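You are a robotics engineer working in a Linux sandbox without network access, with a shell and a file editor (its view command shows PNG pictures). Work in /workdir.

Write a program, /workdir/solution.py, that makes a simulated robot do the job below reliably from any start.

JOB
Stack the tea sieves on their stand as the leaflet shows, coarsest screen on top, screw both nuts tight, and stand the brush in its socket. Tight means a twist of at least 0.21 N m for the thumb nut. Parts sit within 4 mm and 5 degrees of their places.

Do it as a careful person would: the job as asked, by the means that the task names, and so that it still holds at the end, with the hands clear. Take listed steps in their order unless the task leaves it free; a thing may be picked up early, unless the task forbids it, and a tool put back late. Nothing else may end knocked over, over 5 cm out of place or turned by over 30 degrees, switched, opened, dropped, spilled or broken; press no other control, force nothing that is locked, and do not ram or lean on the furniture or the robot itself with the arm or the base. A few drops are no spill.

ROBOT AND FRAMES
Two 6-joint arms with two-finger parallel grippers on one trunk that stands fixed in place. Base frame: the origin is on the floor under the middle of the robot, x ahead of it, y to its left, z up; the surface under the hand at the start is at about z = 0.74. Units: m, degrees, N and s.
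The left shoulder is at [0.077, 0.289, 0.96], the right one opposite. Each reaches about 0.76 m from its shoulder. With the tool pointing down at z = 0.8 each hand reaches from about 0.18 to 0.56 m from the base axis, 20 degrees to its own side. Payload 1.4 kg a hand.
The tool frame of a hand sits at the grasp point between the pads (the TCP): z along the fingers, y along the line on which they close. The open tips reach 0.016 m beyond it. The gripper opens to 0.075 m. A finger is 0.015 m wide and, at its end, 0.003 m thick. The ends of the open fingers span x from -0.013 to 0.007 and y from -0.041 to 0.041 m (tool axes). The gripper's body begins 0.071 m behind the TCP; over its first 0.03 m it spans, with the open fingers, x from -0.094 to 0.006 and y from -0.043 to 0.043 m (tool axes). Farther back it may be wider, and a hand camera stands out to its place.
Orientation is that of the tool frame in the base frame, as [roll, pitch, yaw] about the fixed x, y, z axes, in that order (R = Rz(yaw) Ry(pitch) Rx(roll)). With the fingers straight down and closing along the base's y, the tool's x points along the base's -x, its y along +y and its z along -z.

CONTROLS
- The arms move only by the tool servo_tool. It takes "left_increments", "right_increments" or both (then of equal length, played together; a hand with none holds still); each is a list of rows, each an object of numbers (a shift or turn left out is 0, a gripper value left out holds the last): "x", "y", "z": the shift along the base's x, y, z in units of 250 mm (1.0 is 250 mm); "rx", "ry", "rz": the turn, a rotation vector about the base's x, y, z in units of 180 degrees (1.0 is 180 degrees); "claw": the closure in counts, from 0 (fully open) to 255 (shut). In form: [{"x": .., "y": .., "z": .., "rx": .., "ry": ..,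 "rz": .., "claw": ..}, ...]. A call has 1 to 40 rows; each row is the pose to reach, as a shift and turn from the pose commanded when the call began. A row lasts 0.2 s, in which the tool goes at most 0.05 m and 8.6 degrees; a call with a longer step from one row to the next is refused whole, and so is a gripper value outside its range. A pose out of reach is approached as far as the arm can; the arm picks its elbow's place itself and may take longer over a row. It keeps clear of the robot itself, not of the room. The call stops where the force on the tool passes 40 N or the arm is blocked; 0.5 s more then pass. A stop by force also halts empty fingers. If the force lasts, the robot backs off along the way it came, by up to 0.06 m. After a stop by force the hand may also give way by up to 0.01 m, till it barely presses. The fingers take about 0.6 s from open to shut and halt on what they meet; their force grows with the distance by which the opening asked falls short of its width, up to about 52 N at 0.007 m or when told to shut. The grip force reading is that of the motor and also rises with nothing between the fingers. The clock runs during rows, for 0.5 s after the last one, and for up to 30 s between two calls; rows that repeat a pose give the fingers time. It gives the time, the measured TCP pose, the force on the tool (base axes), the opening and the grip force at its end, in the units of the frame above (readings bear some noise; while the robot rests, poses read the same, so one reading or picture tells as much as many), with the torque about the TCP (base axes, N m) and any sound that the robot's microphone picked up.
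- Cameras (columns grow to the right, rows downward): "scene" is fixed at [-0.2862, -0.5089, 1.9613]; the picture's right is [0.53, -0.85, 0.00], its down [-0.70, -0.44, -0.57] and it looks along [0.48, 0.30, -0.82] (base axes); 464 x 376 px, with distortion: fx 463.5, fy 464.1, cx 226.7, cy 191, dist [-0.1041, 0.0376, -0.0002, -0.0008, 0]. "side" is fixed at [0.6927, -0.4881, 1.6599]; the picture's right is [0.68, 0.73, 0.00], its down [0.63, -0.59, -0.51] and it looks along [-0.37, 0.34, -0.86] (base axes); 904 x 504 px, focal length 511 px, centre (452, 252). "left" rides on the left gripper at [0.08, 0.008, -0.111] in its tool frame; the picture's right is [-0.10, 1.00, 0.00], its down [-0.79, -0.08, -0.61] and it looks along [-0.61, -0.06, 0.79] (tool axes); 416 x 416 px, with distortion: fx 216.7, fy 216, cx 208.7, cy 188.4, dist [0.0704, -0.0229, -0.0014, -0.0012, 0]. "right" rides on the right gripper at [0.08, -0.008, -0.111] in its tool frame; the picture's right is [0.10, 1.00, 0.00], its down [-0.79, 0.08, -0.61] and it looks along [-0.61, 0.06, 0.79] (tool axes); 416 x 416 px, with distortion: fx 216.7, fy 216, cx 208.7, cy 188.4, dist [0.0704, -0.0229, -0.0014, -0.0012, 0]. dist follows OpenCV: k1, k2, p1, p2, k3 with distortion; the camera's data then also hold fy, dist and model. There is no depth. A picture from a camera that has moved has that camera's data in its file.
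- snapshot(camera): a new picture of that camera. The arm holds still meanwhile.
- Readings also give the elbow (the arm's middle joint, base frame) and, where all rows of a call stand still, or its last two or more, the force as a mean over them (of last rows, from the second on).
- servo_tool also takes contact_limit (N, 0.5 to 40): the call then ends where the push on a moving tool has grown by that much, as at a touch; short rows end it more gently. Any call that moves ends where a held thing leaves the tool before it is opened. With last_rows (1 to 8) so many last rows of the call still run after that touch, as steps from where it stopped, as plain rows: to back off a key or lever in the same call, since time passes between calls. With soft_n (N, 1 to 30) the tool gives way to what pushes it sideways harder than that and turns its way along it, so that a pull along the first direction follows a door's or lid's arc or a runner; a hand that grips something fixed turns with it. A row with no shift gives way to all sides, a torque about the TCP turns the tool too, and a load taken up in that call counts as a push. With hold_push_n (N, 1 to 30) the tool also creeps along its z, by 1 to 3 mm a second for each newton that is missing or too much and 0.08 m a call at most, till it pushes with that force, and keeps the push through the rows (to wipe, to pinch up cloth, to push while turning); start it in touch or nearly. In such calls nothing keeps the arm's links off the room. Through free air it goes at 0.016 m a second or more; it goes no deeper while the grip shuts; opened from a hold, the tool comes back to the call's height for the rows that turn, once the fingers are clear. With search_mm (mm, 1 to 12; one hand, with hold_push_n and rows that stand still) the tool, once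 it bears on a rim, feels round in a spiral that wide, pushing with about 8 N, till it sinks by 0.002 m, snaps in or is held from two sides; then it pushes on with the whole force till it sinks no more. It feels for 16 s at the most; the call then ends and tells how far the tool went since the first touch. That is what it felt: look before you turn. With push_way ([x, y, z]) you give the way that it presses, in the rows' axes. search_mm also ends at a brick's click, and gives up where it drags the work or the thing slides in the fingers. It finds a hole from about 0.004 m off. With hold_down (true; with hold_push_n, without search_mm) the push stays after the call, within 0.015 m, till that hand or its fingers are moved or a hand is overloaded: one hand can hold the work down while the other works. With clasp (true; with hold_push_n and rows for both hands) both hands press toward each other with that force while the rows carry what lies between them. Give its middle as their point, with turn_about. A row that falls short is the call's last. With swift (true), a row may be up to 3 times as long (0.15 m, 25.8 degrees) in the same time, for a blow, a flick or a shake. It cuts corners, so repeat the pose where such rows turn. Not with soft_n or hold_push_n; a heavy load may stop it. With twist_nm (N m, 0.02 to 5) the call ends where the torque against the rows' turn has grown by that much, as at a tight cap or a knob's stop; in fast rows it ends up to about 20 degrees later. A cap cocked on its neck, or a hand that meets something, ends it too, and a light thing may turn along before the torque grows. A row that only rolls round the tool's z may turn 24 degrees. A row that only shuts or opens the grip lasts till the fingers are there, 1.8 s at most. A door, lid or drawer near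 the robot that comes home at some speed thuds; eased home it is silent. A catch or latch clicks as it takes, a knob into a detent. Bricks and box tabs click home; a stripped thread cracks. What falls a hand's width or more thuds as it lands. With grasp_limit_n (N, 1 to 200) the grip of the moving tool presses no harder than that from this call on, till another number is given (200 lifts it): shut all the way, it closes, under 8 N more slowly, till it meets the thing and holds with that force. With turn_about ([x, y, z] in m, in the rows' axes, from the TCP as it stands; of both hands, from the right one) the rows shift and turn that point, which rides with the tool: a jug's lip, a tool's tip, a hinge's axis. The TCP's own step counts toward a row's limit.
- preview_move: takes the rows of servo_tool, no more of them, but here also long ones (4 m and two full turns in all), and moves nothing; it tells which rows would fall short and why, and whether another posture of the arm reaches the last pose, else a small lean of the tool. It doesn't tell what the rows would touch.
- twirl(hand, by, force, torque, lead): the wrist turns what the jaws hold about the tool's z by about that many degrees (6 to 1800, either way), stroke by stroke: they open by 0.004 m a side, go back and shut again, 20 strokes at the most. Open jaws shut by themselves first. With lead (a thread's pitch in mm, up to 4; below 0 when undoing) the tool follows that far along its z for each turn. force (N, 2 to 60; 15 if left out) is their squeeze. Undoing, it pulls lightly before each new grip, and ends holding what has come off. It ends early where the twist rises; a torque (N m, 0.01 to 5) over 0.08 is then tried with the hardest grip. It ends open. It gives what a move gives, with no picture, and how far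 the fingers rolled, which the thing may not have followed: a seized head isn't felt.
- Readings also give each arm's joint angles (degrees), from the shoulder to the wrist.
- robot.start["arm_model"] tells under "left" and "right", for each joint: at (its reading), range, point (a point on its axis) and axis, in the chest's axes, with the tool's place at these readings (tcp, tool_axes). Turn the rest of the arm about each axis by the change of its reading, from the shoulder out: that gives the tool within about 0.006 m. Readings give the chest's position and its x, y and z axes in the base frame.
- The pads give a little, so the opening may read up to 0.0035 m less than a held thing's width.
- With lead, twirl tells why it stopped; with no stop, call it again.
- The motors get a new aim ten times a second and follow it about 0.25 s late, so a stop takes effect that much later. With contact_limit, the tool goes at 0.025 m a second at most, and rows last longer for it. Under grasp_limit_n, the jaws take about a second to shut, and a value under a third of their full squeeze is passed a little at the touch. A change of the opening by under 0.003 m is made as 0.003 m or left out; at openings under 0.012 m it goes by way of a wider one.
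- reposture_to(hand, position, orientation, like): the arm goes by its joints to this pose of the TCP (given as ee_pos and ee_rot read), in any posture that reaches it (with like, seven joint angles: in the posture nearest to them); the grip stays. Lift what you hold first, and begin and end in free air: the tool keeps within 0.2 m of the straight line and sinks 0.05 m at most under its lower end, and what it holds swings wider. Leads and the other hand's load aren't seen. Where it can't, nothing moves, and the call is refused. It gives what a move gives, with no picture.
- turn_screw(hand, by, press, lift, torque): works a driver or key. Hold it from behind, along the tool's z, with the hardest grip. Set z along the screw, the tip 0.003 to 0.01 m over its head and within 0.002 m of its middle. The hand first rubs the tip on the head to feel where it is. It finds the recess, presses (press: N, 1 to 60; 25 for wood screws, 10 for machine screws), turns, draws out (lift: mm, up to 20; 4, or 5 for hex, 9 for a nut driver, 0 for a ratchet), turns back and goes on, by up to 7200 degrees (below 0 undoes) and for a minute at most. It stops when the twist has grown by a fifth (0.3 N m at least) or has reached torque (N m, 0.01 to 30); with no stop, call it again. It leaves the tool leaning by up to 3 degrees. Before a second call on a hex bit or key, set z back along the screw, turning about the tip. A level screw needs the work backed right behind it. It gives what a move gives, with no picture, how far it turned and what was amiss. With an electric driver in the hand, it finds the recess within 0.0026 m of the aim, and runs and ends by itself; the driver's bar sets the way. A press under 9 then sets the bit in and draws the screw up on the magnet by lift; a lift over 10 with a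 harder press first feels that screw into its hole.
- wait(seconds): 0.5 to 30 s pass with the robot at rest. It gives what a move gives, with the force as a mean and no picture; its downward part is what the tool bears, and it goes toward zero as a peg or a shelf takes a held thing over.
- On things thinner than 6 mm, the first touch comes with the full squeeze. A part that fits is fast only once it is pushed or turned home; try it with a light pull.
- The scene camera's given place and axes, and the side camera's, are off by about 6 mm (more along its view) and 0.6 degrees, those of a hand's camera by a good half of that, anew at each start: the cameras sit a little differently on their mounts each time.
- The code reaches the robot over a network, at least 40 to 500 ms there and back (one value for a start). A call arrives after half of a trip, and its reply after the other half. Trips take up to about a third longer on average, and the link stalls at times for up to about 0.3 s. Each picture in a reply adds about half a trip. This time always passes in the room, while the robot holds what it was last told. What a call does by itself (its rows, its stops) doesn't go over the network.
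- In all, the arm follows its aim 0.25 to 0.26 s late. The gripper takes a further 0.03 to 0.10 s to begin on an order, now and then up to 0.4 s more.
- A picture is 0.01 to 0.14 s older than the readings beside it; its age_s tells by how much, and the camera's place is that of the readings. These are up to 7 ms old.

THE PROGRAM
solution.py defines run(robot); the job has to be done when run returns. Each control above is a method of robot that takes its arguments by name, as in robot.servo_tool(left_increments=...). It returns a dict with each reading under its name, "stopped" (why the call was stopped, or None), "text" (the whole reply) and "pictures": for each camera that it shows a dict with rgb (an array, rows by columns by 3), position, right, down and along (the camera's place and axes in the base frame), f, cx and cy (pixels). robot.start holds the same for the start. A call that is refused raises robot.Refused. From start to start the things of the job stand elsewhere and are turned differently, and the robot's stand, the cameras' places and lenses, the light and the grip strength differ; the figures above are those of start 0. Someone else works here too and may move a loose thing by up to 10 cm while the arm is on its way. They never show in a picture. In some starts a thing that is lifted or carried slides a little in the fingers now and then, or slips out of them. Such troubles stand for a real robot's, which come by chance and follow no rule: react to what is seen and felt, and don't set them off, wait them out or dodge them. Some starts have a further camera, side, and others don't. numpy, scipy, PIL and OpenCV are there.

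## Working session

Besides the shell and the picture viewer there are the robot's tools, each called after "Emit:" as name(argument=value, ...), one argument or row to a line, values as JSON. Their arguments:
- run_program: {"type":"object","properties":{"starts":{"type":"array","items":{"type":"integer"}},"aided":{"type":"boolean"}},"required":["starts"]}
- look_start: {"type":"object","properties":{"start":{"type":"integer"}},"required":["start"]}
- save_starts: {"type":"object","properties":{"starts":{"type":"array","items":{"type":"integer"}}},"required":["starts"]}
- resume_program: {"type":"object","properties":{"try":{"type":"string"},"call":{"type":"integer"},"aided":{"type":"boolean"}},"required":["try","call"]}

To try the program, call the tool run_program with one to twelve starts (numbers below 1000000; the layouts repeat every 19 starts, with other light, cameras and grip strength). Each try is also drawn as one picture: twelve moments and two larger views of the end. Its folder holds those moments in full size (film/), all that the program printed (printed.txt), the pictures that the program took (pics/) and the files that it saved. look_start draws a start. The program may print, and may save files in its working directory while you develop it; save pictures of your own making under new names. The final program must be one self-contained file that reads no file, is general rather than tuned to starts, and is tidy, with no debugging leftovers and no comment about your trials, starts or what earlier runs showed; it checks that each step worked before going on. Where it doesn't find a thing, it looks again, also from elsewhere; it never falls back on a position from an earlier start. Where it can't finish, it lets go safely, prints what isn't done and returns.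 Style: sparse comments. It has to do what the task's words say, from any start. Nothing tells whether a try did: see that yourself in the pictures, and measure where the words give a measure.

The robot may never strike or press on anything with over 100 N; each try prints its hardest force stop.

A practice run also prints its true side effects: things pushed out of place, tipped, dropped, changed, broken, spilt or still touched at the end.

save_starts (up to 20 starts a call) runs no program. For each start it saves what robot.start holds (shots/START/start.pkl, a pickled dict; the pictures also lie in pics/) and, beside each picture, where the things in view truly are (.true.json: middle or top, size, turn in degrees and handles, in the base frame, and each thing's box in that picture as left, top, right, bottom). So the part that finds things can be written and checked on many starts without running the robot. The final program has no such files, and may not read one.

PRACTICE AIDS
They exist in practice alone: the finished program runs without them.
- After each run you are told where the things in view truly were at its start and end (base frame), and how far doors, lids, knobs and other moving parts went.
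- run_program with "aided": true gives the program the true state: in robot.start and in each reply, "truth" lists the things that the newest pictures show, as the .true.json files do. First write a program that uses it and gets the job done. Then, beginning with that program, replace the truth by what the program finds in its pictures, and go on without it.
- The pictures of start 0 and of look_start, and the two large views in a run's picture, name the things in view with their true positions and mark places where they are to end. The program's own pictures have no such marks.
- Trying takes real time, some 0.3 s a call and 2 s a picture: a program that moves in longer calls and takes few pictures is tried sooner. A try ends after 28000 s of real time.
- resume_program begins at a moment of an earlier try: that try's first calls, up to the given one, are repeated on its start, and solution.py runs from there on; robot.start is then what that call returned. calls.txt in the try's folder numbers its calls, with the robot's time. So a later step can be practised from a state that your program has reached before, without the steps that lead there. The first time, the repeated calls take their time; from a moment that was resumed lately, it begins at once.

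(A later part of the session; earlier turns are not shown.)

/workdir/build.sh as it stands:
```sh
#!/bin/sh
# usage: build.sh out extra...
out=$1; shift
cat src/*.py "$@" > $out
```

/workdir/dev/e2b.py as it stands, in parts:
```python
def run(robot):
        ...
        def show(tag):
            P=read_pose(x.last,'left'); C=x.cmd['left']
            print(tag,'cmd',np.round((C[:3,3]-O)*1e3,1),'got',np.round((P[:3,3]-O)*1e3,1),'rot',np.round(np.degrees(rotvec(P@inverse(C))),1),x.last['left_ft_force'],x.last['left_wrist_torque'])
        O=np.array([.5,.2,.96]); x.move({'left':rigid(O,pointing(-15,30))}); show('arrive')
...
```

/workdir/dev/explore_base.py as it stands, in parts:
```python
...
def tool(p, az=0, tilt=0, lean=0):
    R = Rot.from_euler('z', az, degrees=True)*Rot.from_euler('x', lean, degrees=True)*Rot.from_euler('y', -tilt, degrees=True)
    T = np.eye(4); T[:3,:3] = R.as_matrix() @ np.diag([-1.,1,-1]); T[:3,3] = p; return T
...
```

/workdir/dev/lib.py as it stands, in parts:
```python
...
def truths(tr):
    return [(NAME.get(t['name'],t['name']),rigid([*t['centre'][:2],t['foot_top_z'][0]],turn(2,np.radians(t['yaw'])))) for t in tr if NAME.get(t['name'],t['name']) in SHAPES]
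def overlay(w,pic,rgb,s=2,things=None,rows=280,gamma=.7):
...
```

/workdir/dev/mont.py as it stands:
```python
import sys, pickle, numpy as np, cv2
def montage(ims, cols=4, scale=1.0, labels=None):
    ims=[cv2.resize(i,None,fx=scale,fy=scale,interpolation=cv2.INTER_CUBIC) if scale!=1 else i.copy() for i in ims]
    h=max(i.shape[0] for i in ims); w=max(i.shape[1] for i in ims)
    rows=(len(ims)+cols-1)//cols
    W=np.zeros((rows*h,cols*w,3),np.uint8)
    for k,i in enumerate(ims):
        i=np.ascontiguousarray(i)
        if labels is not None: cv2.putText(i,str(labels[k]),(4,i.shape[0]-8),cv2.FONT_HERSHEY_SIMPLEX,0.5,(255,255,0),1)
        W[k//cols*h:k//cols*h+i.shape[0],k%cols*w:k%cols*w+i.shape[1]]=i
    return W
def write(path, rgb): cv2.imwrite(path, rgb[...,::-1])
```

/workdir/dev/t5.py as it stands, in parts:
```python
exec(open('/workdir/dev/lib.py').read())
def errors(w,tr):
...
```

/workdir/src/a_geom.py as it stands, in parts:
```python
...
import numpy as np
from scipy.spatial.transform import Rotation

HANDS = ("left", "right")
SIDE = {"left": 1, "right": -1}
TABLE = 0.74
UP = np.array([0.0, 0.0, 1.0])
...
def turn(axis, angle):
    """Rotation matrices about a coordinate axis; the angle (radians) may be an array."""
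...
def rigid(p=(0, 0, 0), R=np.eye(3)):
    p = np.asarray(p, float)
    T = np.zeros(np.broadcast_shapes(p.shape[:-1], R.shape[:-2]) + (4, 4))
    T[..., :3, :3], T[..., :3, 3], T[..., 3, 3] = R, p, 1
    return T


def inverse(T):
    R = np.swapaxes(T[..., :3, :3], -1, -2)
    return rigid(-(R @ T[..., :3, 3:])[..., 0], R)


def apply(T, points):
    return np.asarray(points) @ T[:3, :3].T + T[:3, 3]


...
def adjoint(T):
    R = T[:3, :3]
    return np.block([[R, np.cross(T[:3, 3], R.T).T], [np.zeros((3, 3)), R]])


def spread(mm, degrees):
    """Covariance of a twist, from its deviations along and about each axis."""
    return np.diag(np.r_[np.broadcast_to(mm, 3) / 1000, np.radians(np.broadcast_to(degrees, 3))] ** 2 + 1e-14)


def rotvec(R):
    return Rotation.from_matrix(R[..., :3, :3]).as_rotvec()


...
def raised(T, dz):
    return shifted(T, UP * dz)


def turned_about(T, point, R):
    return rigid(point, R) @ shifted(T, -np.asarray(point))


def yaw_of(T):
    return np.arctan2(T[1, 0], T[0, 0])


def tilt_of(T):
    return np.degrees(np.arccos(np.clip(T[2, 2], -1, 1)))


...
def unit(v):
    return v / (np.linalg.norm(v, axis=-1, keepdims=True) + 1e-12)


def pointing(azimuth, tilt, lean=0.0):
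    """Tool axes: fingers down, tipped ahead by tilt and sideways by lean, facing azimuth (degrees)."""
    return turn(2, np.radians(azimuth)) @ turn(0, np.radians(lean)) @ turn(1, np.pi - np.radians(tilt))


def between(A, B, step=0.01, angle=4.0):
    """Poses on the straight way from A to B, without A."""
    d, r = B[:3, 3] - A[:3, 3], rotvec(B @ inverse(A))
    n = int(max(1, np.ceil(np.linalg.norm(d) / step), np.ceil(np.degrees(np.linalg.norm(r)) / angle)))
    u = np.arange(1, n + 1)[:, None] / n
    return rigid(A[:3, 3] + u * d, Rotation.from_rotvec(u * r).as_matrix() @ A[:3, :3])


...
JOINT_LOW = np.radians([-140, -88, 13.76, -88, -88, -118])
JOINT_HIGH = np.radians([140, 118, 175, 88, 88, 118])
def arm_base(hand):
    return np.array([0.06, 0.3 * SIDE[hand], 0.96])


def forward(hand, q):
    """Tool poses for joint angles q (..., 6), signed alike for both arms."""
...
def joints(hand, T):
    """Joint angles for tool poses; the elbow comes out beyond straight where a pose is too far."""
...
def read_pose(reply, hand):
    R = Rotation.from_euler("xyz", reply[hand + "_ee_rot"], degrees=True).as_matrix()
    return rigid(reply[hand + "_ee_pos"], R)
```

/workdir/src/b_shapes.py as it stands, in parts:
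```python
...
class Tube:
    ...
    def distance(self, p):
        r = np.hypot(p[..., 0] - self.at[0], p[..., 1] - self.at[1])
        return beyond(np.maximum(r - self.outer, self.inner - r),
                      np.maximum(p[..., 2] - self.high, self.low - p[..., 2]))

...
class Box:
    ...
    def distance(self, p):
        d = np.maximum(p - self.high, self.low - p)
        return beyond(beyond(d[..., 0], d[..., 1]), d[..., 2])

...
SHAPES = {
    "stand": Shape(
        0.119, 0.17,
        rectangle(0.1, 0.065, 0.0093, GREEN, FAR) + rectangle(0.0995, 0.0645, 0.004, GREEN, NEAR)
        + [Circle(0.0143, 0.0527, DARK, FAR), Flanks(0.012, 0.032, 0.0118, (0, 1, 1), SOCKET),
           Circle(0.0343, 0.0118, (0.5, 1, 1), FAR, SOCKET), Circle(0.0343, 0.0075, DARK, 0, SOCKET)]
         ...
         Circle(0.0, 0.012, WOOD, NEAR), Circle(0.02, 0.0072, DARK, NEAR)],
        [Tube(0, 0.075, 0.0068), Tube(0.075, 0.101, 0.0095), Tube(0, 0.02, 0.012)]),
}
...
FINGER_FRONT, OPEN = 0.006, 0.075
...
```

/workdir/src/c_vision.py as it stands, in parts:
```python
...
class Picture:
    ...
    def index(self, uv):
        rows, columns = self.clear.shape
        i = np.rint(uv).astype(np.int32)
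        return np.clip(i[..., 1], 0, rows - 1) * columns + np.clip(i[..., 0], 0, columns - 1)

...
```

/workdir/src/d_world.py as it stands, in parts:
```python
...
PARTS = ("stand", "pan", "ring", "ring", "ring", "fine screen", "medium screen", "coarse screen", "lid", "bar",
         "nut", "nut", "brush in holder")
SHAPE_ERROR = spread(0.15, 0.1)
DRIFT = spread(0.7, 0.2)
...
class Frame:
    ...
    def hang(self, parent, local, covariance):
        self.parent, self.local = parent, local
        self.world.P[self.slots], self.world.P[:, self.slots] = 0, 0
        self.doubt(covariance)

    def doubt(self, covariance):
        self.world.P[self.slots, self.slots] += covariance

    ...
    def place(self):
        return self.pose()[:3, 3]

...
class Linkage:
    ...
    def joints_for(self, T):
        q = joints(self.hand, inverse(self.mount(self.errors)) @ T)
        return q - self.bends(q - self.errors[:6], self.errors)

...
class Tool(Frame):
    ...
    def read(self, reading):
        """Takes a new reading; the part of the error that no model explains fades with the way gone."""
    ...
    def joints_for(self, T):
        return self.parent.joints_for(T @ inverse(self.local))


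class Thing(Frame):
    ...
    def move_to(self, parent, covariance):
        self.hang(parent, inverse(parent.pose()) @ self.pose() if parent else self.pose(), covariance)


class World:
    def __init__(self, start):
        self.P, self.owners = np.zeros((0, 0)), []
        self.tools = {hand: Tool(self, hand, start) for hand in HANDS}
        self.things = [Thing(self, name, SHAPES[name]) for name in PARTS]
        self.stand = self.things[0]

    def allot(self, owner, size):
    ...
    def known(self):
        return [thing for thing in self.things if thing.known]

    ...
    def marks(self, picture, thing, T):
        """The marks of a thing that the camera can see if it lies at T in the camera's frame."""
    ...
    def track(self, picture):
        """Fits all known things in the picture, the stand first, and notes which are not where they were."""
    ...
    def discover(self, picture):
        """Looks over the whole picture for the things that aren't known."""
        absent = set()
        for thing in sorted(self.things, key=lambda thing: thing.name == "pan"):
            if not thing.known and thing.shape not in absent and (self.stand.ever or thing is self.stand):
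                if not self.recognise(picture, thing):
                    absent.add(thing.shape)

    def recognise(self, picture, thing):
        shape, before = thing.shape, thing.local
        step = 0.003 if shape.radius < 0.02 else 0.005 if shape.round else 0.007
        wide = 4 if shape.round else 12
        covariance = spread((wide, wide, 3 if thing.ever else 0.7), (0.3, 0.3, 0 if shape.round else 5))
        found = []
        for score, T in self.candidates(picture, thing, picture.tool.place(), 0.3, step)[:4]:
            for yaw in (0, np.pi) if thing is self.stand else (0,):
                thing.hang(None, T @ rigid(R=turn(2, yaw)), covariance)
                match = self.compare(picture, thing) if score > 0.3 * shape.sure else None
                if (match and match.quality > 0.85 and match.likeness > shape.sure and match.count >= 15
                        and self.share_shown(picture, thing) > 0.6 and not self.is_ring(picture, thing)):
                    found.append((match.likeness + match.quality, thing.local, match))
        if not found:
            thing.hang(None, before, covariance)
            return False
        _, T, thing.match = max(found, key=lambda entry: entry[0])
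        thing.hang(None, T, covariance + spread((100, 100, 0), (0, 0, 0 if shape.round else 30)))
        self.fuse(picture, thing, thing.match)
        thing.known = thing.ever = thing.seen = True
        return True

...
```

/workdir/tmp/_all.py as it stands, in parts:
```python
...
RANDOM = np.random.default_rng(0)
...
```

```bash
cd /workdir; python - <<'EOF'
s=open('/workdir/src/b_shapes.py').read()
s=s.replace("Tube(0, 0.02, 0.012)]),","Tube(0, 0.02, 0.012)], sure=0.36),")
open('/workdir/src/b_shapes.py','w').write(s)
s=open('/workdir/src/a_geom.py').read()
s=s.replace("from scipy.spatial","from scipy.sparse.csgraph import dijkstra\nfrom scipy.spatial")
open('/workdir/src/a_geom.py','w').write(s)
EOF
cat > src/e_plan.py <<'EOF'


# ---------------------------------------------------------------- room for the hands

def hand_balls(opening):
    """Balls (x, y, z, radius) that fill the fingers, the gripper's body, the wrist and the camera."""
    balls = []
    for z, back, r, n in ((0.0145, -0.004, 0.0017, 2), (0.009, -0.01, 0.002, 3), (0.003, -0.016, 0.0022, 4),
                          (-0.004, -0.022, 0.0027, 5), (-0.012, -0.028, 0.0035, 5), (-0.021, -0.035, 0.005, 5),
                          (-0.032, -0.048, 0.007, 5), (-0.044, -0.08, 0.01, 5)):
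        balls += [(x, s * (opening / 2 + r), z, r) for x in np.linspace(back + r, FINGER_FRONT - r, n) for s in (1, -1)]
    root = max(opening / 2 + 0.01, 0.031)
    balls += [(x, y, -0.06, 0.014) for x in np.linspace(-0.083, -0.005, 5) for y in (root, -root)]
    balls += [(x, 0, -0.06, 0.014) for x in (-0.083, -0.063)]
    balls += [(x, y, -0.086, 0.018) for x in np.linspace(-0.079, -0.009, 4) for y in (-0.028, 0, 0.028)]
    balls += [(-0.044, 0, z, r) for z, r in ((-0.125, 0.034), (-0.166, 0.04), (-0.21, 0.045))]
    balls += [(x, 0, -0.123, 0.01) for x in (0.0, 0.02, 0.04, 0.06)] + [(0.086, y, -0.12, 0.018) for y in (0.008, -0.008)]
    return np.array(balls)


def load_balls(thing, grip):
    """Balls that fill a held thing, in the tool's frame; grip is the thing's pose there."""
    balls = np.concatenate([solid.balls() for solid in thing.shape.solids if solid.balls().size])
    return np.c_[apply(grip, balls[:, :3]), balls[:, 3]]


class Room:
    """Where a hand can be: joint limits and the gaps to the table, the parts and what stands behind them."""

    def __init__(self, world, hand, opening, load=None, without=()):
        self.tool, self.balls = world.tools[hand], hand_balls(opening)
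        self.floor = np.where(self.balls[:, 3] > 0.008, TABLE + 0.012, TABLE + 0.002)
        if load is not None:
            self.balls, self.floor = np.r_[self.balls, load], np.r_[self.floor, np.full(len(load), TABLE + 0.002)]
        self.things = [(inverse(thing.pose()), thing.shape) for thing in world.things
                       if thing.ever and thing not in without and not isinstance(thing.parent, Tool)]
        self.back = world.back

    def ease(self, poses):
        """Degrees to the nearest joint limit."""
        q = self.tool.joints_for(poses)
        return np.degrees(np.minimum(q - JOINT_LOW, JOINT_HIGH - q).min(-1))

    def gap(self, poses):
        p = self.balls[:, :3] @ np.swapaxes(poses[:, :3, :3], 1, 2) + poses[:, None, :3, 3]
        gap = np.minimum(p[..., 2] - self.floor, self.back + 0.3 * (p[..., 2] - TABLE) - p[..., 0])
        for to_thing, shape in self.things:
            local = apply(to_thing, p)
            reach = self.balls[:, 3] + 0.03
            near = (local[..., 2] < shape.height + reach) & (np.hypot(local[..., 0], local[..., 1]) < shape.radius + reach)
            if near.any():
                gap[near] = np.minimum(gap[near], np.min([s.distance(local[near]) for s in shape.solids], 0))
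        return np.minimum((gap - self.balls[:, 3]).min(1), 0.03)

    def route(self, start, goal, margin=0.012):
        """Poses to pass from start to goal, joined by free straight ways, or None."""
        ends = np.array([start, goal])
        end_gap, least_ease = self.gap(ends), min(1.0, self.ease(ends).min() - 0.5)

        def free(poses):
            away = np.linalg.norm(poses[:, None, :3, 3] - ends[:, :3, 3], axis=-1)
            need = np.minimum((end_gap - 0.002 + 0.1 * away).min(1), margin)
            ok = self.ease(poses) > least_ease
            ok[ok] = self.gap(poses[ok]) > need[ok]
            return ok

        if free(between(start, goal, 0.008)).all():
            return [goal]
        nodes = []
        for end, other in (ends, ends[::-1]):
            home = unit((arm_base(self.tool.hand) - end[:3, 3]) * (1, 1, 0))
            tipped = Rotation.from_rotvec(np.cross(UP, home) * 0.25).as_matrix() @ end[:3, :3]
            ways = (home, unit(end[:3, 0] * (1, 1, 0)))
            for up, back, R in itertools.product((0, 0.025, 0.05, 0.09, 0.14, 0.19), (0, 0.05, 0.1, 0.17),
                                                 (end[:3, :3], other[:3, :3], tipped)):
                nodes += [rigid(end[:3, 3] + up * UP + back * way, R) for way in ways[:1 + (back > 0)]]
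        nodes = np.array(nodes)
        nodes = np.r_[ends, nodes[free(nodes)]]
        angle = np.arccos(np.clip((np.einsum("aij,bij->ab", nodes[:, :3, :3], nodes[:, :3, :3]) - 1) / 2, -1, 1))
        cost = np.linalg.norm(nodes[:, None, :3, 3] - nodes[:, :3, 3], axis=-1) + 0.1 * angle + 0.04
        cost[angle > 2.4] = np.inf
        # Hops between the two ends' neighbourhoods are tried high up first.
        cost *= 1 + 4 * np.maximum(0, TABLE + 0.2 - np.minimum(nodes[:, None, 2, 3], nodes[:, 2, 3]))
        checked = set()
        for _ in range(500):
            before = dijkstra(cost, indices=1, return_predecessors=True)[1]
            if before[0] < 0:
                return None
            path = [0]
            while path[-1] != 1:
                path.append(before[path[-1]])
            for a, b in zip(path, path[1:]):
                if (a, b) not in checked:
                    if not free(between(nodes[a], nodes[b], 0.008)).all():
                        cost[a, b] = cost[b, a] = np.inf
                        break
                    checked.add((a, b))
            else:
                return list(nodes[path[1:]])
        return None

    def worth(self, poses, heights):
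        """How comfortable it is to come straight down to each pose from the given heights; below 0 it can't be done."""
        worth = np.min([self.ease(raised(poses, h)) for h in (min(heights), max(heights))], 0)
        worth = np.minimum((worth - 1) / 12, 1)
        for h in heights:
            ok = worth > 0
            worth[ok] = np.minimum(worth[ok], (self.gap(raised(poses[ok], h)) - 0.0015) / 0.007)
        return worth
EOF
python - <<'EOF'
s=open('/workdir/src/d_world.py').read()
s=s.replace("        self.stand = self.things[0]\n","        self.stand, self.back = self.things[0], 0.0\n")
s=s.replace("        thing.known = thing.ever = thing.seen = True\n","        self.back = max(self.back, thing.place()[0] + 0.09)\n        thing.known = thing.ever = thing.seen = True\n")
open('/workdir/src/d_world.py','w').write(s)
EOF
cat > src/f_hand.py <<'EOF'


# ---------------------------------------------------------------- moving a hand

class Trouble(Exception):
    """A step didn't work."""


class Hand:
    """One arm, moved by the true poses of its tool."""

    def __init__(self, robot, world, name):
        self.robot, self.world, self.name, self.tool = robot, world, name, world.tools[name]
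        self.aim, self.reply, self.asked = self.tool.reading, robot.start, OPEN
        self.load = None

    def pose(self):
        return self.tool.pose()

    def room(self, opening=None, without=()):
        load = load_balls(self.load, self.load.local) if self.load else None
        return Room(self.world, self.name, self.tool.opening if opening is None else opening, load, without)

    def play(self, aims, opening=None, **options):
        """Runs through commanded poses; tells whether it got to the last one."""
        for first in range(0, len(aims), 40):
            rows = []
            for T in aims[first:first + 40]:
                step = np.r_[(T - self.aim)[:3, 3] / 0.25, rotvec(T @ inverse(self.aim)) / np.pi]
                rows.append(dict(zip(("x", "y", "z", "rx", "ry", "rz"), step.tolist())))
                if opening is not None:
                    rows[-1]["claw"] = int(round(255 * (1 - min(opening, OPEN) / OPEN)))
            self.note(self.robot.servo_tool(**{self.name + "_increments": rows}, **options))
            self.aim = T
            if self.reply["stopped"] or any("out of reach" in key for key in self.reply):
                self.aim = self.tool.reading
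                return False
        return True

    def note(self, reply):
        self.reply = reply
        self.tool.opening = reply[self.name + "_grip_width"]
        self.tool.read(read_pose(reply, self.name))

    def command(self, T, lag=0.0):
        """The pose to command so as to get to T, keeping a share of the present lag."""
        behind = joints(self.name, self.aim) - self.tool.parent.q
        q = self.tool.joints_for(T) + lag * behind
        return forward(self.name, np.clip(q, JOINT_LOW, JOINT_HIGH))

    def glide(self, T, step=0.03, lag=0.0, opening=None, **options):
        way = between(self.aim, self.command(T, lag), step, 7)
        return self.play([*way, way[-1]], opening, **options)

    def miss(self, T):
        return T[:3, 3] - self.pose()[:3, 3]

    def settle(self, T, within=0.0006, tries=3):
        """Nudges the tool towards T till it is there sideways and nearly so in height."""
        for _ in range(tries):
            if np.linalg.norm(self.miss(T) * (1, 1, 0.4)) < within:
                return
            self.glide(T, 0.01, lag=1.0)

    def travel(self, T, opening=None):
        route = self.room(max(self.tool.opening, opening or 0)).route(self.pose(), T)
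        if route is None:
            raise Trouble("no free way for the %s hand" % self.name)
        for via in route:
            if not self.glide(via, opening=opening):
                raise Trouble("the %s hand was stopped on its way" % self.name)

    def grip(self, opening, force=200):
        self.play([self.aim] * 2, opening, grasp_limit_n=force)

    def look(self):
        shot = self.robot.snapshot(camera=self.name)["pictures"][self.name]
        picture = self.world.picture(self.name, shot)
        self.world.track(picture)
        return picture
EOF
cat > dev/g0.py <<'EOF'


# ---------------------------------------------------------------- the job

PLATE, PITCH, SKIRT, LEDGE = 0.0093, 0.035, 0.007, 0.0113
RIMS = PLATE + 0.03 + PITCH * np.arange(4)
AZIMUTHS = np.radians(np.arange(-170, 180, 10))
VIEWS = (((0.38, 0.12, 1.0), -35, 15), ((0.3, 0.12, 0.98), 0, 0), ((0.37, 0.36, 1.0), 5, 12),
         ((0.22, 0.12, 0.97), -20, -10), ((0.25, 0.33, 1.0), -10, 3), ((0.46, 0.22, 0.98), -15, 25))
PARK = ((0.28, 0.42, 1.0), -10, 10)


def view_pose(hand, view):
    p, azimuth, tilt = view
    return rigid(np.multiply(p, (1, SIDE[hand], 1)), pointing(azimuth * SIDE[hand], tilt))


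class Grasp:
    """The tool's pose on an upright part, the opening to come with and the width it should then read."""

    def __init__(self, p, tilt, opening, width, liking=0.0):
        self.pose, self.opening, self.width = rigid(p, pointing(0, tilt)), opening, width
        self.liking = liking - abs(tilt - 22) / 60


def grasps(thing):
    name, top = thing.name, thing.shape.height
    tilts = (14, 22, 30, 36, 42)
    if name in ("pan", "ring"):
        return [Grasp((-0.006, side * 0.049, top - 0.002), tilt, 0.022, 0.004) for tilt in tilts for side in (1, -1)]
    if name.endswith("screen"):
        return [Grasp((-0.005, 0, 0.0235), tilt, 0.03, 0.0126) for tilt in tilts]
    if name == "lid":
        return [Grasp((-0.005, 0, 0.031), tilt, 0.032, 0.0152) for tilt in tilts]
    if name == "bar":
        return [Grasp((x - 0.006, 0, 0.012), tilt, 0.054, 0.038, -3 * abs(x)) for tilt in tilts for x in (-0.03, 0, -0.05, 0.03)]
    if name == "nut":
        return [Grasp((-0.005, 0, 0.02), tilt, 0.042, 0.029) for tilt in tilts]
    return [Grasp((-0.004, 0, 0.055), tilt, 0.034, 0.0136) for tilt in tilts]


class Seat:
    """Where a part belongs on the stand, and how far above that it begins to enter."""

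    def __init__(self, z, entry, at=(0, 0)):
        self.local, self.entry = rigid((*at, z)), entry


def turnings(thing):
    return rigid(R=turn(2, AZIMUTHS if thing.shape.round else np.array([0, np.pi])))


def upright(T):
    return rigid(T[:3, 3], turn(2, yaw_of(T)))


class Job:
    def __init__(self, robot):
        self.world = World(robot.start)
        self.hands = {name: Hand(robot, self.world, name) for name in HANDS}
        self.stand = self.world.stand

    def survey(self):
        for view in VIEWS:
            for hand in self.hands.values():
                hand.glide(view_pose(hand.name, view))
                self.world.discover(hand.look())
            if all(thing.known for thing in self.world.things):
                break
        for hand in self.hands.values():
            hand.glide(view_pose(hand.name, PARK))

    def options(self, hand, thing, base, grasp, heights):
        poses = base @ turnings(thing) @ grasp.pose
        without = () if np.allclose(base[:3, 3], thing.place()) else (thing,)
        worth = Room(self.world, hand.name, grasp.opening, without=without).worth(poses, heights)
        heading = unit(-poses[:, :2, 0])
        return poses, np.where(worth > 0, worth + 0.3 * (1 + heading @ unit(base[:2, 3] - arm_base(hand.name)[:2])), -9)

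    def choose(self, thing, seat):
        best = (0, None, None, None)
        for hand in self.hands.values():
            for grasp in grasps(thing):
                picks, a = self.options(hand, thing, upright(thing.pose()), grasp, (0, 0.015, 0.04))
                if a.max() < 0:
                    continue
                _, b = self.options(hand, thing, self.stand.pose() @ seat.local, grasp, np.linspace(0, seat.entry + 0.02, 3))
                worth = 2 + min(a.max(), b.max()) + 0.3 * b.max() + grasp.liking
                if worth > best[0]:
                    best = (worth, hand, grasp, picks[a.argmax()])
        print(thing.name, round(best[0], 2), best[1] and best[1].name, best[2] and np.round([*best[2].pose[:3, 3], 180 - tilt_of(best[2].pose)], 3))
        return best[1:]

    def pick(self, hand, thing, grasp, pose):
        def target():
            T = upright(thing.pose())
            options = T @ (rigid(R=turn(2, yaw_of(pose) - yaw_of(T @ grasp.pose)))[None] if thing.shape.round else turnings(thing)) @ grasp.pose
            return options[np.argmax(options[:, :3, 0] @ pose[:3, 0])]
        hand.travel(raised(pose, 0.04), grasp.opening)
        hand.look()
        hand.glide(raised(target(), 0.018), 0.01)
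        hand.settle(raised(target(), 0.018), 0.001)
        hand.look()
        hand.glide(target(), 0.006, lag=1.0)
        hand.settle(target(), 0.001, 2)
        print('  at grasp', np.round(hand.miss(target()) * 1e3, 1), thing.seen)
        hand.grip(0, 30)
        if thing.name == "brush in holder":
            thing.shape = SHAPES["brush"]
        G = adjoint(inverse(thing.pose()) @ hand.pose())
        thing.move_to(hand.tool, G @ spread((2, 1.5, 1.5), (2.5, 3, 3)) @ G.T)
        hand.load = thing
        before = thing.local
        hand.glide(raised(hand.pose(), 0.04), 0.01)
        hand.look()
        print('  held', hand.tool.opening, hand.reply[hand.name + '_grasp_force'], thing.seen, thing.match and round(thing.match.quality, 2),
              np.round((thing.local - before)[:3, 3] * 1e3, 1), round(tilt_of(thing.pose()), 1))

    def holding_over(self, hand, thing, seat, near):
        """The tool pose nearest in bearing to near at which the held thing sits in its seat."""
        base = self.stand.pose() @ seat.local
        T = base @ inverse(thing.local)
        if thing.shape.round:
            M = near[:3, :3] @ T[:3, :3].T
            return turned_about(T, base[:3, 3], turn(2, np.arctan2(M[1, 0] - M[0, 1], M[0, 0] + M[1, 1])))
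        options = base @ turnings(thing) @ inverse(thing.local)
        return options[np.argmax(options[:, :3, 0] @ near[:3, 0])]

    def offset(self, thing, seat):
        return (inverse(self.stand.pose() @ seat.local) @ thing.pose())

    def put(self, hand, thing, seat, grasp):
        held = Grasp((0, 0, 0), 0, grasp.opening, grasp.width)
        held.pose = inverse(thing.local)
        poses, worth = self.options(hand, thing, self.stand.pose() @ seat.local, held, np.linspace(0, seat.entry + 0.02, 3))
        near = poses[worth.argmax()]
        target = lambda h: raised(self.holding_over(hand, thing, seat, near), h)
        def say(what):
            T = self.offset(thing, seat)
            print('  ', what, np.round(T[:3, 3] * 1e3, 1), 'tilt', round(tilt_of(T), 1), 'q', thing.match and round(thing.match.quality, 2), self.stand.match and round(self.stand.match.quality, 2), hand.reply[hand.name + '_ft_force'])
        hand.travel(target(seat.entry + 0.02))
        thing.doubt(spread(0.3, 0.4))
        hand.look(); say('over')
        hand.glide(target(seat.entry + 0.004), 0.006)
        hand.settle(target(seat.entry + 0.004))
        hand.look(); say('near')
        hand.settle(target(seat.entry + 0.003), 0.0005)
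        hand.glide(target(-0.002), 0.004, lag=1.0)
        thing.doubt(spread(0.5, 1)); hand.tool.doubt(DRIFT)
        hand.look(); say('down')
        hand.grip(grasp.opening)
        hand.load = None
        thing.move_to(self.stand, spread((1.5, 1.5, 3), 2))
        hand.glide(raised(hand.pose(), seat.entry + 0.03), 0.01)
        hand.look(); say('left')

    def install(self, thing, seat):
        hand, grasp, pose = self.choose(thing, seat)
        for other in self.hands.values():
            if other is not hand and np.linalg.norm(other.miss(view_pose(other.name, PARK))) > 0.02:
                other.travel(view_pose(other.name, PARK))
        self.pick(hand, thing, grasp, pose)
        self.put(hand, thing, seat, grasp)

    def steps(self):
        t = self.world.things
        yield t[1], Seat(PLATE, 0.006)
        for k in range(3):
            yield t[2 + k], Seat(RIMS[k] - SKIRT, SKIRT)
            yield t[5 + k], Seat(RIMS[k] - SKIRT + LEDGE, 0.042 - LEDGE)
        yield t[8], Seat(RIMS[3] - SKIRT, SKIRT)
        yield t[9], Seat(0.149, 0.022)
EOF
cat > dev/devrun.py <<'EOF'


import pickle, io, time, traceback, sys
class Logged:
    def __init__(s, robot):
        s.robot, s.start, s.Refused, s.log, s.marks = robot, robot.start, robot.Refused, [('start', {}, robot.start)], {}
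    def __getattr__(s, name):
        def call(**kw):
            r = getattr(s.robot, name)(**kw); s.log.append((name, kw, r)); return r
        return call
class _P(pickle.Pickler):
    def persistent_id(s, o):
        if isinstance(o, Logged) or type(o).__name__ == 'Replay': return ('robot',)
        if isinstance(o, type) and globals().get(o.__name__) is o and o.__name__ != 'Rotation': return ('class', o.__name__)
        if isinstance(o, Shape):
            for k, v in SHAPES.items():
                if v is o: return ('shape', k)
def freeze(job):
    f = io.BytesIO(); _P(f).dump((job, RANDOM.bit_generator.state)); return f.getvalue()
def thaw(data, robot):
    class U(pickle.Unpickler):
        def persistent_load(s, i): return robot if i[0] == 'robot' else globals()[i[1]] if i[0] == 'class' else SHAPES[i[1]]
    job, RANDOM.bit_generator.state = U(io.BytesIO(data)).load()
    return job
def run(robot):
    R = Logged(robot); t0 = time.time()
    try: main(R)
    except Exception: traceback.print_exc(file=sys.stdout)
    finally:
        pickle.dump((R.log, R.marks), open('log.pkl', 'wb')); print('calls', len(R.log) - 1, 'real', round(time.time() - t0))
def mark(R, job):
    R.marks[len(R.log) - 1] = freeze(job); print('mark', len(R.log) - 1)
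def resumed(R, run, call):
    return thaw(pickle.load(open(f'/workdir/runs/{run}/log.pkl', 'rb'))[1][call], R)
EOF
cat > dev/m1.py <<'EOF'
def main(R):
    job = Job(R); job.survey()
    for thing, seat in job.steps():
        mark(R, job); job.install(thing, seat)
    mark(R, job)
EOF
cat > dev/t7.py <<'EOF'
exec(open('/workdir/dev/lib.py').read()); exec(open('dev/g0.py').read())
class Rb: pass
for s in map(int,sys.argv[1:]):
    st=pickle.load(open(f'shots/{s}/start.pkl','rb')); r=Rb(); r.start=st; job=Job(r); w=job.world
    import json
    tr={}
    for f in glob.glob(f'shots/{s}/pics/*.true.json'):
        d=json.load(open(f)); d=d if isinstance(d,list) else d['things']
        for t in d: tr[(t['name'],round(t['centre'][0],2),round(t['centre'][1],2))]=t
    tr=truths(tr.values())
    for t in w.things:
        names=[n for n,T in tr]
        if t.name in names: t.hang(None,tr.pop(names.index(t.name))[1],spread(1,1)); t.known=t.ever=True; w.back=max(w.back,t.place()[0]+.09)
    print('== start',s,w.stand.place(),len(w.known())); t0=time.time()
    for t,seat in job.steps():
        if t.known: job.choose(t,seat)
        t.hang(w.stand,seat.local,spread(1,1))
    print(time.time()-t0)
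EOF
OMP_NUM_THREADS=1 python dev/t7.py 0 5 2 16
```

```text
== start 0 [0.46 0.01 0.74] 13
pan 3.92 left [-0.01  0.05  0.03 22.  ]
ring 3.93 left [-0.01  0.05  0.04 22.  ]
fine screen 3.11 right [-0.01  0.    0.02 22.  ]
ring 3.95 right [-0.01 -0.05  0.04 22.  ]
medium screen 3.11 right [-0.01  0.    0.02 22.  ]
ring 3.95 left [-0.01  0.05  0.04 22.  ]
coarse screen 3.11 right [-0.01  0.    0.02 22.  ]
lid 3.33 right [-0.01  0.    0.03 22.  ]
bar 2.94 left [-0.06  0.    0.01 14.  ]
0.739701509475708
== start 5 [0.59 0.02 0.74] 13
pan 3.92 left [-0.01 -0.05  0.03 22.  ]
ring 3.78 left [-0.01 -0.05  0.04 30.  ]
fine screen 3.0 right [-0.01  0.    0.02 36.  ]
ring 3.79 left [-0.01 -0.05  0.04 30.  ]
medium screen 2.98 right [-0.01  0.    0.02 42.  ]
ring 3.78 left [-0.01 -0.05  0.04 30.  ]
coarse screen 2.99 left [-0.01  0.    0.02 36.  ]
lid 3.2 right [-0.01  0.    0.03 42.  ]
bar 0 None None
0.508324146270752
== start 2 [0.56 0.16 0.74] 13
pan 3.9 left [-0.01 -0.05  0.03 22.  ]
ring 3.92 left [-0.01  0.05  0.04 22.  ]
fine screen 3.03 left [-0.01  0.    0.02 30.  ]
ring 3.94 left [-0.01  0.05  0.04 22.  ]
medium screen 2.99 left [-0.01  0.    0.02 36.  ]
ring 3.94 left [-0.01 -0.05  0.04 22.  ]
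coarse screen 3.11 left [-0.01  0.    0.02 22.  ]
lid 0 None None
bar 2.42 left [-0.06  0.    0.01 30.  ]
0.6183667182922363
== start 16 [0.45 0.1  0.74] 13
pan 3.94 left [-0.01 -0.05  0.03 22.  ]
ring 3.94 left [-0.01  0.05  0.04 22.  ]
fine screen 3.11 right [-0.01  0.    0.02 22.  ]
ring 3.95 left [-0.01 -0.05  0.04 22.  ]
medium screen 3.03 right [-0.01  0.    0.02 30.  ]
ring 3.95 left [-0.01  0.05  0.04 22.  ]
coarse screen 3.11 left [-0.01  0.    0.02 22.  ]
lid 3.25 right [-0.01  0.    0.03 30.  ]
bar 3.06 left [-0.06  0.    0.01 14.  ]
0.7245454788208008
```

```bash
cd /workdir; ./build.sh solution.py dev/g0.py dev/devrun.py dev/m1.py; python -c "import ast;ast.parse(open('solution.py').read())"
```

```text
(no output)
```

Emit:
run_program(
  starts=[0],
  aided=true,
)

```text
start 0: the program ran to its end; ended at 90 s after 53 calls; force stops 0; side effects: sieve ring2 is still touched; picture: runs/006_start0/film.png
truly, at the start (base frame, m): sieve stand middle [0.464, 0.011, 0.825], turned -92.0 degrees; catch pan middle [0.451, 0.341, 0.759], turned 90.0 degrees; sieve ring middle [0.319, 0.341, 0.765], turned 90.0 degrees; fine screen middle [0.33, -0.378, 0.756], turned 89.0 degrees; sieve ring middle [0.319, 0.209, 0.765], turned 90.0 degrees; medium screen middle [0.458, -0.255, 0.756], turned 109.0 degrees; sieve ring middle [0.451, 0.209, 0.765], turned 90.0 degrees; coarse screen middle [0.333, -0.252, 0.756], turned 129.0 degrees; sieve lid middle [0.454, -0.38, 0.761], turned 89.0 degrees; clamp bar middle [0.304, -0.043, 0.761], turned -92.0 degrees; screen brush middle [0.245, -0.126, 0.794], turned 88.0 degrees; thumb nut middle [0.252, 0.034, 0.752], turned 88.0 degrees; thumb nut middle [0.25, -0.036, 0.752], turned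 88.0 degrees; clamp tray middle [0.279, -0.042, 0.752], turned -92.0 degrees; ring tray middle [0.385, 0.275, 0.746], turned -90.0 degrees; screen tray middle [0.394, -0.317, 0.746], turned -91.0 degrees
truly, at the end (base frame, m): sieve stand middle [0.464, 0.011, 0.825], turned -92.0 degrees; catch pan middle [0.464, 0.011, 0.765], turned 7.0 degrees; sieve ring middle [0.319, 0.341, 0.765], turned 90.0 degrees; fine screen middle [0.33, -0.378, 0.756], turned 89.0 degrees; sieve ring middle [0.319, 0.209, 0.765], turned 90.0 degrees; medium screen middle [0.458, -0.255, 0.756], turned 109.0 degrees; sieve ring middle [0.443, 0.21, 0.796], turned 91.0 degrees; coarse screen middle [0.333, -0.252, 0.756], turned 129.0 degrees; sieve lid middle [0.454, -0.38, 0.761], turned 89.0 degrees; clamp bar middle [0.304, -0.043, 0.761], turned -92.0 degrees; screen brush middle [0.245, -0.126, 0.794], turned 88.0 degrees; thumb nut middle [0.252, 0.034, 0.752], turned 88.0 degrees; thumb nut middle [0.25, -0.036, 0.752], turned 88.0 degrees; ring tray middle [0.385, 0.275, 0.746], turned -90.0 degrees; clamp tray middle [0.279, -0.042, 0.752], turned -92.0 degrees; screen tray middle [0.394, -0.317, 0.746], turned -91.0 degrees
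mark 14
pan 3.92 left [-6.0e-03  4.9e-02  2.8e-02  2.2e+01]
  at grasp [ 0.1 -0.1  0.7] True
  held 0.0046 31.5 True 0.74 [-0.3 -0.1  0.1] 1.6
   over [-5.4  1.5 25.4] tilt 0.8 q 0.72 0.88 [4.3, -1.3, -0.1]
   near [ 0.1 -3.8  6.6] tilt 0.7 q 0.68 0.84 [13.8, -6.3, -3.2]
   down [ 1.6 -0.8  4.9] tilt 0.8 q 0.65 0.87 [1.0, 0.1, -0.1]
   left [-0.3  0.2  2.2] tilt 0.6 q 0.79 0.92 [-0.6, 0.8, 0.0]
mark 38
ring 3.93 left [-6.0e-03 -4.9e-02  4.0e-02  2.2e+01]
  at grasp [0.4 0.2 0.6] True
  held 0.0032 31.1 True 0.8 [ 0.8 -0.7 -0.5] 2.0
Traceback (most recent call last):
  File "solution.py", line 1190, in run
    try: main(R)
         ~~~~^^^
  File "solution.py", line 1201, in main
    mark(R, job); job.install(thing, seat)
                  ~~~~~~~~~~~^^^^^^^^^^^^^
  File "solution.py", line 1154, in install
    self.put(hand, thing, seat, grasp)
    ~~~~~~~~^^^^^^^^^^^^^^^^^^^^^^^^^^
  File "solution.py", line 1132, in put
    hand.travel(target(seat.entry + 0.02))
    ~~~~~~~~~~~^^^^^^^^^^^^^^^^^^^^^^^^^^^
  File "solution.py", line 979, in travel
    raise Trouble("no free way for the %s hand" % self.name)
<run_path>.Trouble: no free way for the left hand
calls 53 real 202
```

```bash
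cd /workdir; cat > dev/rp.py <<'EOF'
"""Replays a run with its own solution.py: rp.py RUN [first call] [last call] [scale] -> tmp/a.png; env CODE=file replays other code."""
import sys,os,pickle,io,contextlib
sys.path.insert(0,'/workdir/dev')
from mont import montage, write
RUN=sys.argv[1]; arg=lambda k,d: float(sys.argv[k]) if len(sys.argv)>k else d
FIRST,LAST,SCALE=int(arg(2,0)),int(arg(3,1e6)),arg(4,1.3)
_src=open(os.environ.get('CODE',f'/workdir/runs/{RUN}/solution.py')).read()
exec(compile(_src,'solution.py','exec'))
np.set_printoptions(precision=2,suppress=True,linewidth=170)
_lib=open('/workdir/dev/lib.py').read(); exec(_lib[_lib.index('NAME='):])
LOG,MARKS=pickle.load(open(f'/workdir/runs/{RUN}/log.pkl','rb'))
class End(BaseException): pass
class Replay:
    Refused=type('Refused',(Exception,),{})
    def __init__(s): s.start=LOG[0][2]; s.log=[LOG[0]]; s.marks={}
    def __getattr__(s,name):
        def call(**kw):
            k=len(s.log)
            if k>=len(LOG) or k>LAST: raise End()
            if LOG[k][0]!=name: print('DIVERGED at',k,name,LOG[k][0]); raise End()
            s.log.append(LOG[k]); return LOG[k][2]
        return call
R=Replay(); IMS=[]; LB=[]; SNAPS=[]
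_track=World.track
def track(w,pic,*a,**k):
    r=_track(w,pic,*a,**k); k=len(R.log)-1; globals()['W']=w
    if k>=FIRST and LOG[k][0]=='snapshot':
        shot=LOG[k][2]['pictures'][LOG[k][1]['camera']]
        IMS.append(overlay(w,pic,shot['rgb'],SCALE,rows=262) if not os.environ.get('RAW') else cv2.resize((255*(shot['rgb'][:262]/255)**.7).astype(np.uint8),None,fx=SCALE,fy=SCALE,interpolation=cv2.INTER_CUBIC)); LB.append(k)
        if 'HOOK' in globals(): HOOK(w,pic,k)
        if os.environ.get('V'): print(' @',k,' '.join(f'{t.name}:{t.match.quality:.2f}/{t.match.likeness:.2f}/{t.match.surprise:.0f}/{t.match.count}{"" if t.seen else "!"}' for t in w.things if t.match and t.match.count))
    return r
World.track=track
if os.environ.get('HOOK'): exec(open(os.environ['HOOK']).read())
try:
    with contextlib.redirect_stdout(io.StringIO() if os.environ.get('Q') else sys.stdout): main(R)
except End: pass
except Trouble as e: print('Trouble',e)
if 'DONE' in globals(): DONE()
if IMS and not os.environ.get('NOPIC'): write('/workdir/tmp/a.png',montage(IMS[-int(os.environ.get('N',12)):],int(1700//(416*SCALE)),1,LB[-int(os.environ.get('N',12)):]))
EOF
V=1 OMP_NUM_THREADS=1 python dev/rp.py 006_start0 14; cat runs/006_start0/calls.txt | head -60 | cut -c1-150
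```

```text
mark 14
pan 3.92 left [-0.01  0.05  0.03 22.  ]
 @ 16 pan:0.83/0.58/2/169 ring:0.94/0.56/1/54 ring:0.57/0.21/1/44!
 @ 19 pan:0.82/0.56/0/176 ring:0.95/0.57/0/40
  at grasp [ 0.1 -0.1  0.7] True
 @ 23 pan:0.74/0.51/0/146 ring:0.91/0.51/1/49 ring:0.64/0.21/1/54
  held 0.0046 31.5 True 0.74 [-0.3 -0.1  0.1] 1.6
 @ 27 stand:0.88/0.29/8/126 pan:0.72/0.49/4/91 coarse screen:0.94/0.48/2/62
   over [-5.4  1.5 25.4] tilt 0.8 q 0.72 0.88 [4.3, -1.3, -0.1]
 @ 32 stand:0.84/0.31/5/150 pan:0.68/0.40/2/86 coarse screen:0.93/0.45/3/62
   near [ 0.1 -3.8  6.6] tilt 0.7 q 0.68 0.84 [13.8, -6.3, -3.2]
 @ 35 stand:0.87/0.32/1/151 pan:0.65/0.46/3/95 coarse screen:0.92/0.46/0/62
   down [ 1.6 -0.8  4.9] tilt 0.8 q 0.65 0.87 [1.0, 0.1, -0.1]
 @ 38 stand:0.92/0.33/3/171 pan:0.79/0.54/3/130 coarse screen:0.93/0.51/1/60
   left [-0.3  0.2  2.2] tilt 0.6 q 0.79 0.92 [-0.6, 0.8, 0.0]
mark 38
ring 3.93 left [-0.01 -0.05  0.04 22.  ]
 @ 43 stand:0.82/0.28/2/107 pan:0.92/0.54/5/117 ring:0.93/0.57/2/222
 @ 47 stand:0.76/0.24/1/90 pan:0.91/0.53/2/108 ring:0.90/0.56/1/226 ring:0.98/0.51/1/55
  at grasp [0.4 0.2 0.6] True
 @ 53 stand:0.72/0.27/1/129 pan:0.95/0.56/1/118 ring:0.80/0.47/1/202 ring:1.00/0.45/1/55
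  held 0.0032 31.1 True 0.8 [ 0.8 -0.7 -0.5] 2.0
Trouble no free way for the left hand
1 2.1 s servo_tool
2 2.5 s snapshot
3 8.5 s servo_tool
4 8.8 s snapshot
5 12.4 s servo_tool
6 12.7 s snapshot
7 16.5 s servo_tool
8 16.8 s snapshot
9 20.9 s servo_tool
10 21.2 s snapshot
11 24.5 s servo_tool
12 24.8 s snapshot
13 27.2 s servo_tool
14 29.0 s servo_tool
15 31.9 s servo_tool
16 32.2 s snapshot
17 34.1 s servo_tool
18 35.3 s servo_tool
19 35.6 s snapshot
20 37.6 s servo_tool
21 40.3 s servo_tool
22 42.3 s servo_tool
23 42.6 s snapshot
24 46.1 s servo_tool
25 49.5 s servo_tool
26 51.8 s servo_tool
27 52.1 s snapshot
28 54.1 s servo_tool
29 55.3 s servo_tool
30 56.6 s servo_tool
31 57.9 s servo_tool
32 58.2 s snapshot
33 59.8 s servo_tool
34 61.4 s servo_tool
35 61.7 s snapshot
36 63.5 s servo_tool
37 65.4 s servo_tool
38 65.7 s snapshot
39 68.9 s servo_tool
40 72.1 s servo_tool
41 73.8 s servo_tool
42 75.2 s servo_tool
43 75.5 s snapshot
44 77.3 s servo_tool
45 78.5 s servo_tool
46 79.8 s servo_tool
47 80.1 s snapshot
48 82.0 s servo_tool
49 83.3 s servo_tool
50 84.5 s servo_tool
51 87.2 s servo_tool
52 89.3 s servo_tool
53 89.6 s snapshot
```

View /workdir/tmp/a.png

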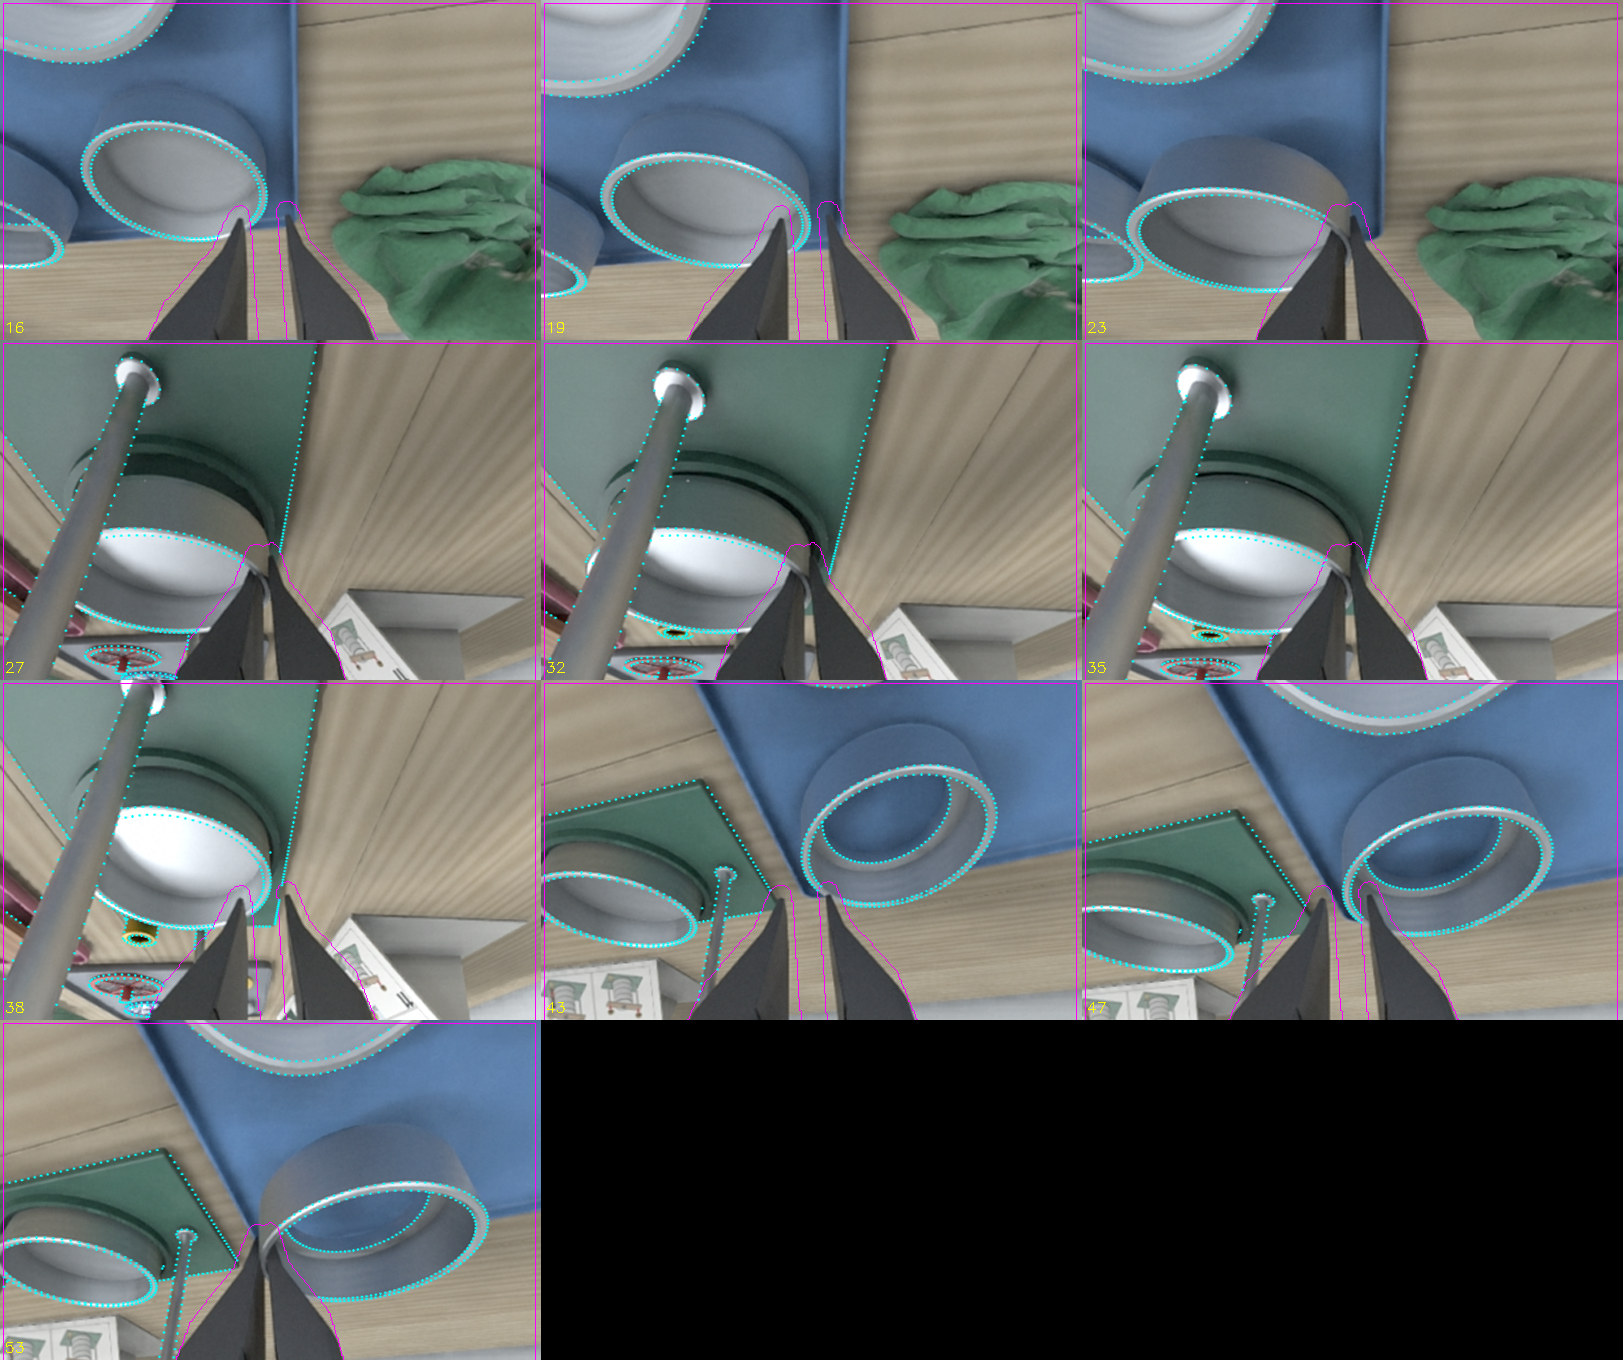

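```bash
cd /workdir; python - <<'EOF'
import sys,pickle,cv2,numpy as np
sys.path.insert(0,'dev')
from mont import *
L,_=pickle.load(open('runs/006_start0/log.pkl','rb'))
ims=[]
for k,(x,y) in ((53,(190,75)),(47,(190,50)),(23,(25,95)),(35,(30,70))):
    r=L[k][2]['pictures']['left']['rgb'][y:y+150,x:x+205]
    ims.append(cv2.resize((255*(r/255)**.75).astype(np.uint8),None,fx=4,fy=4,interpolation=cv2.INTER_CUBIC))
write('tmp/a.png',montage(ims,2))
EOF
```

```text
(no output)
```

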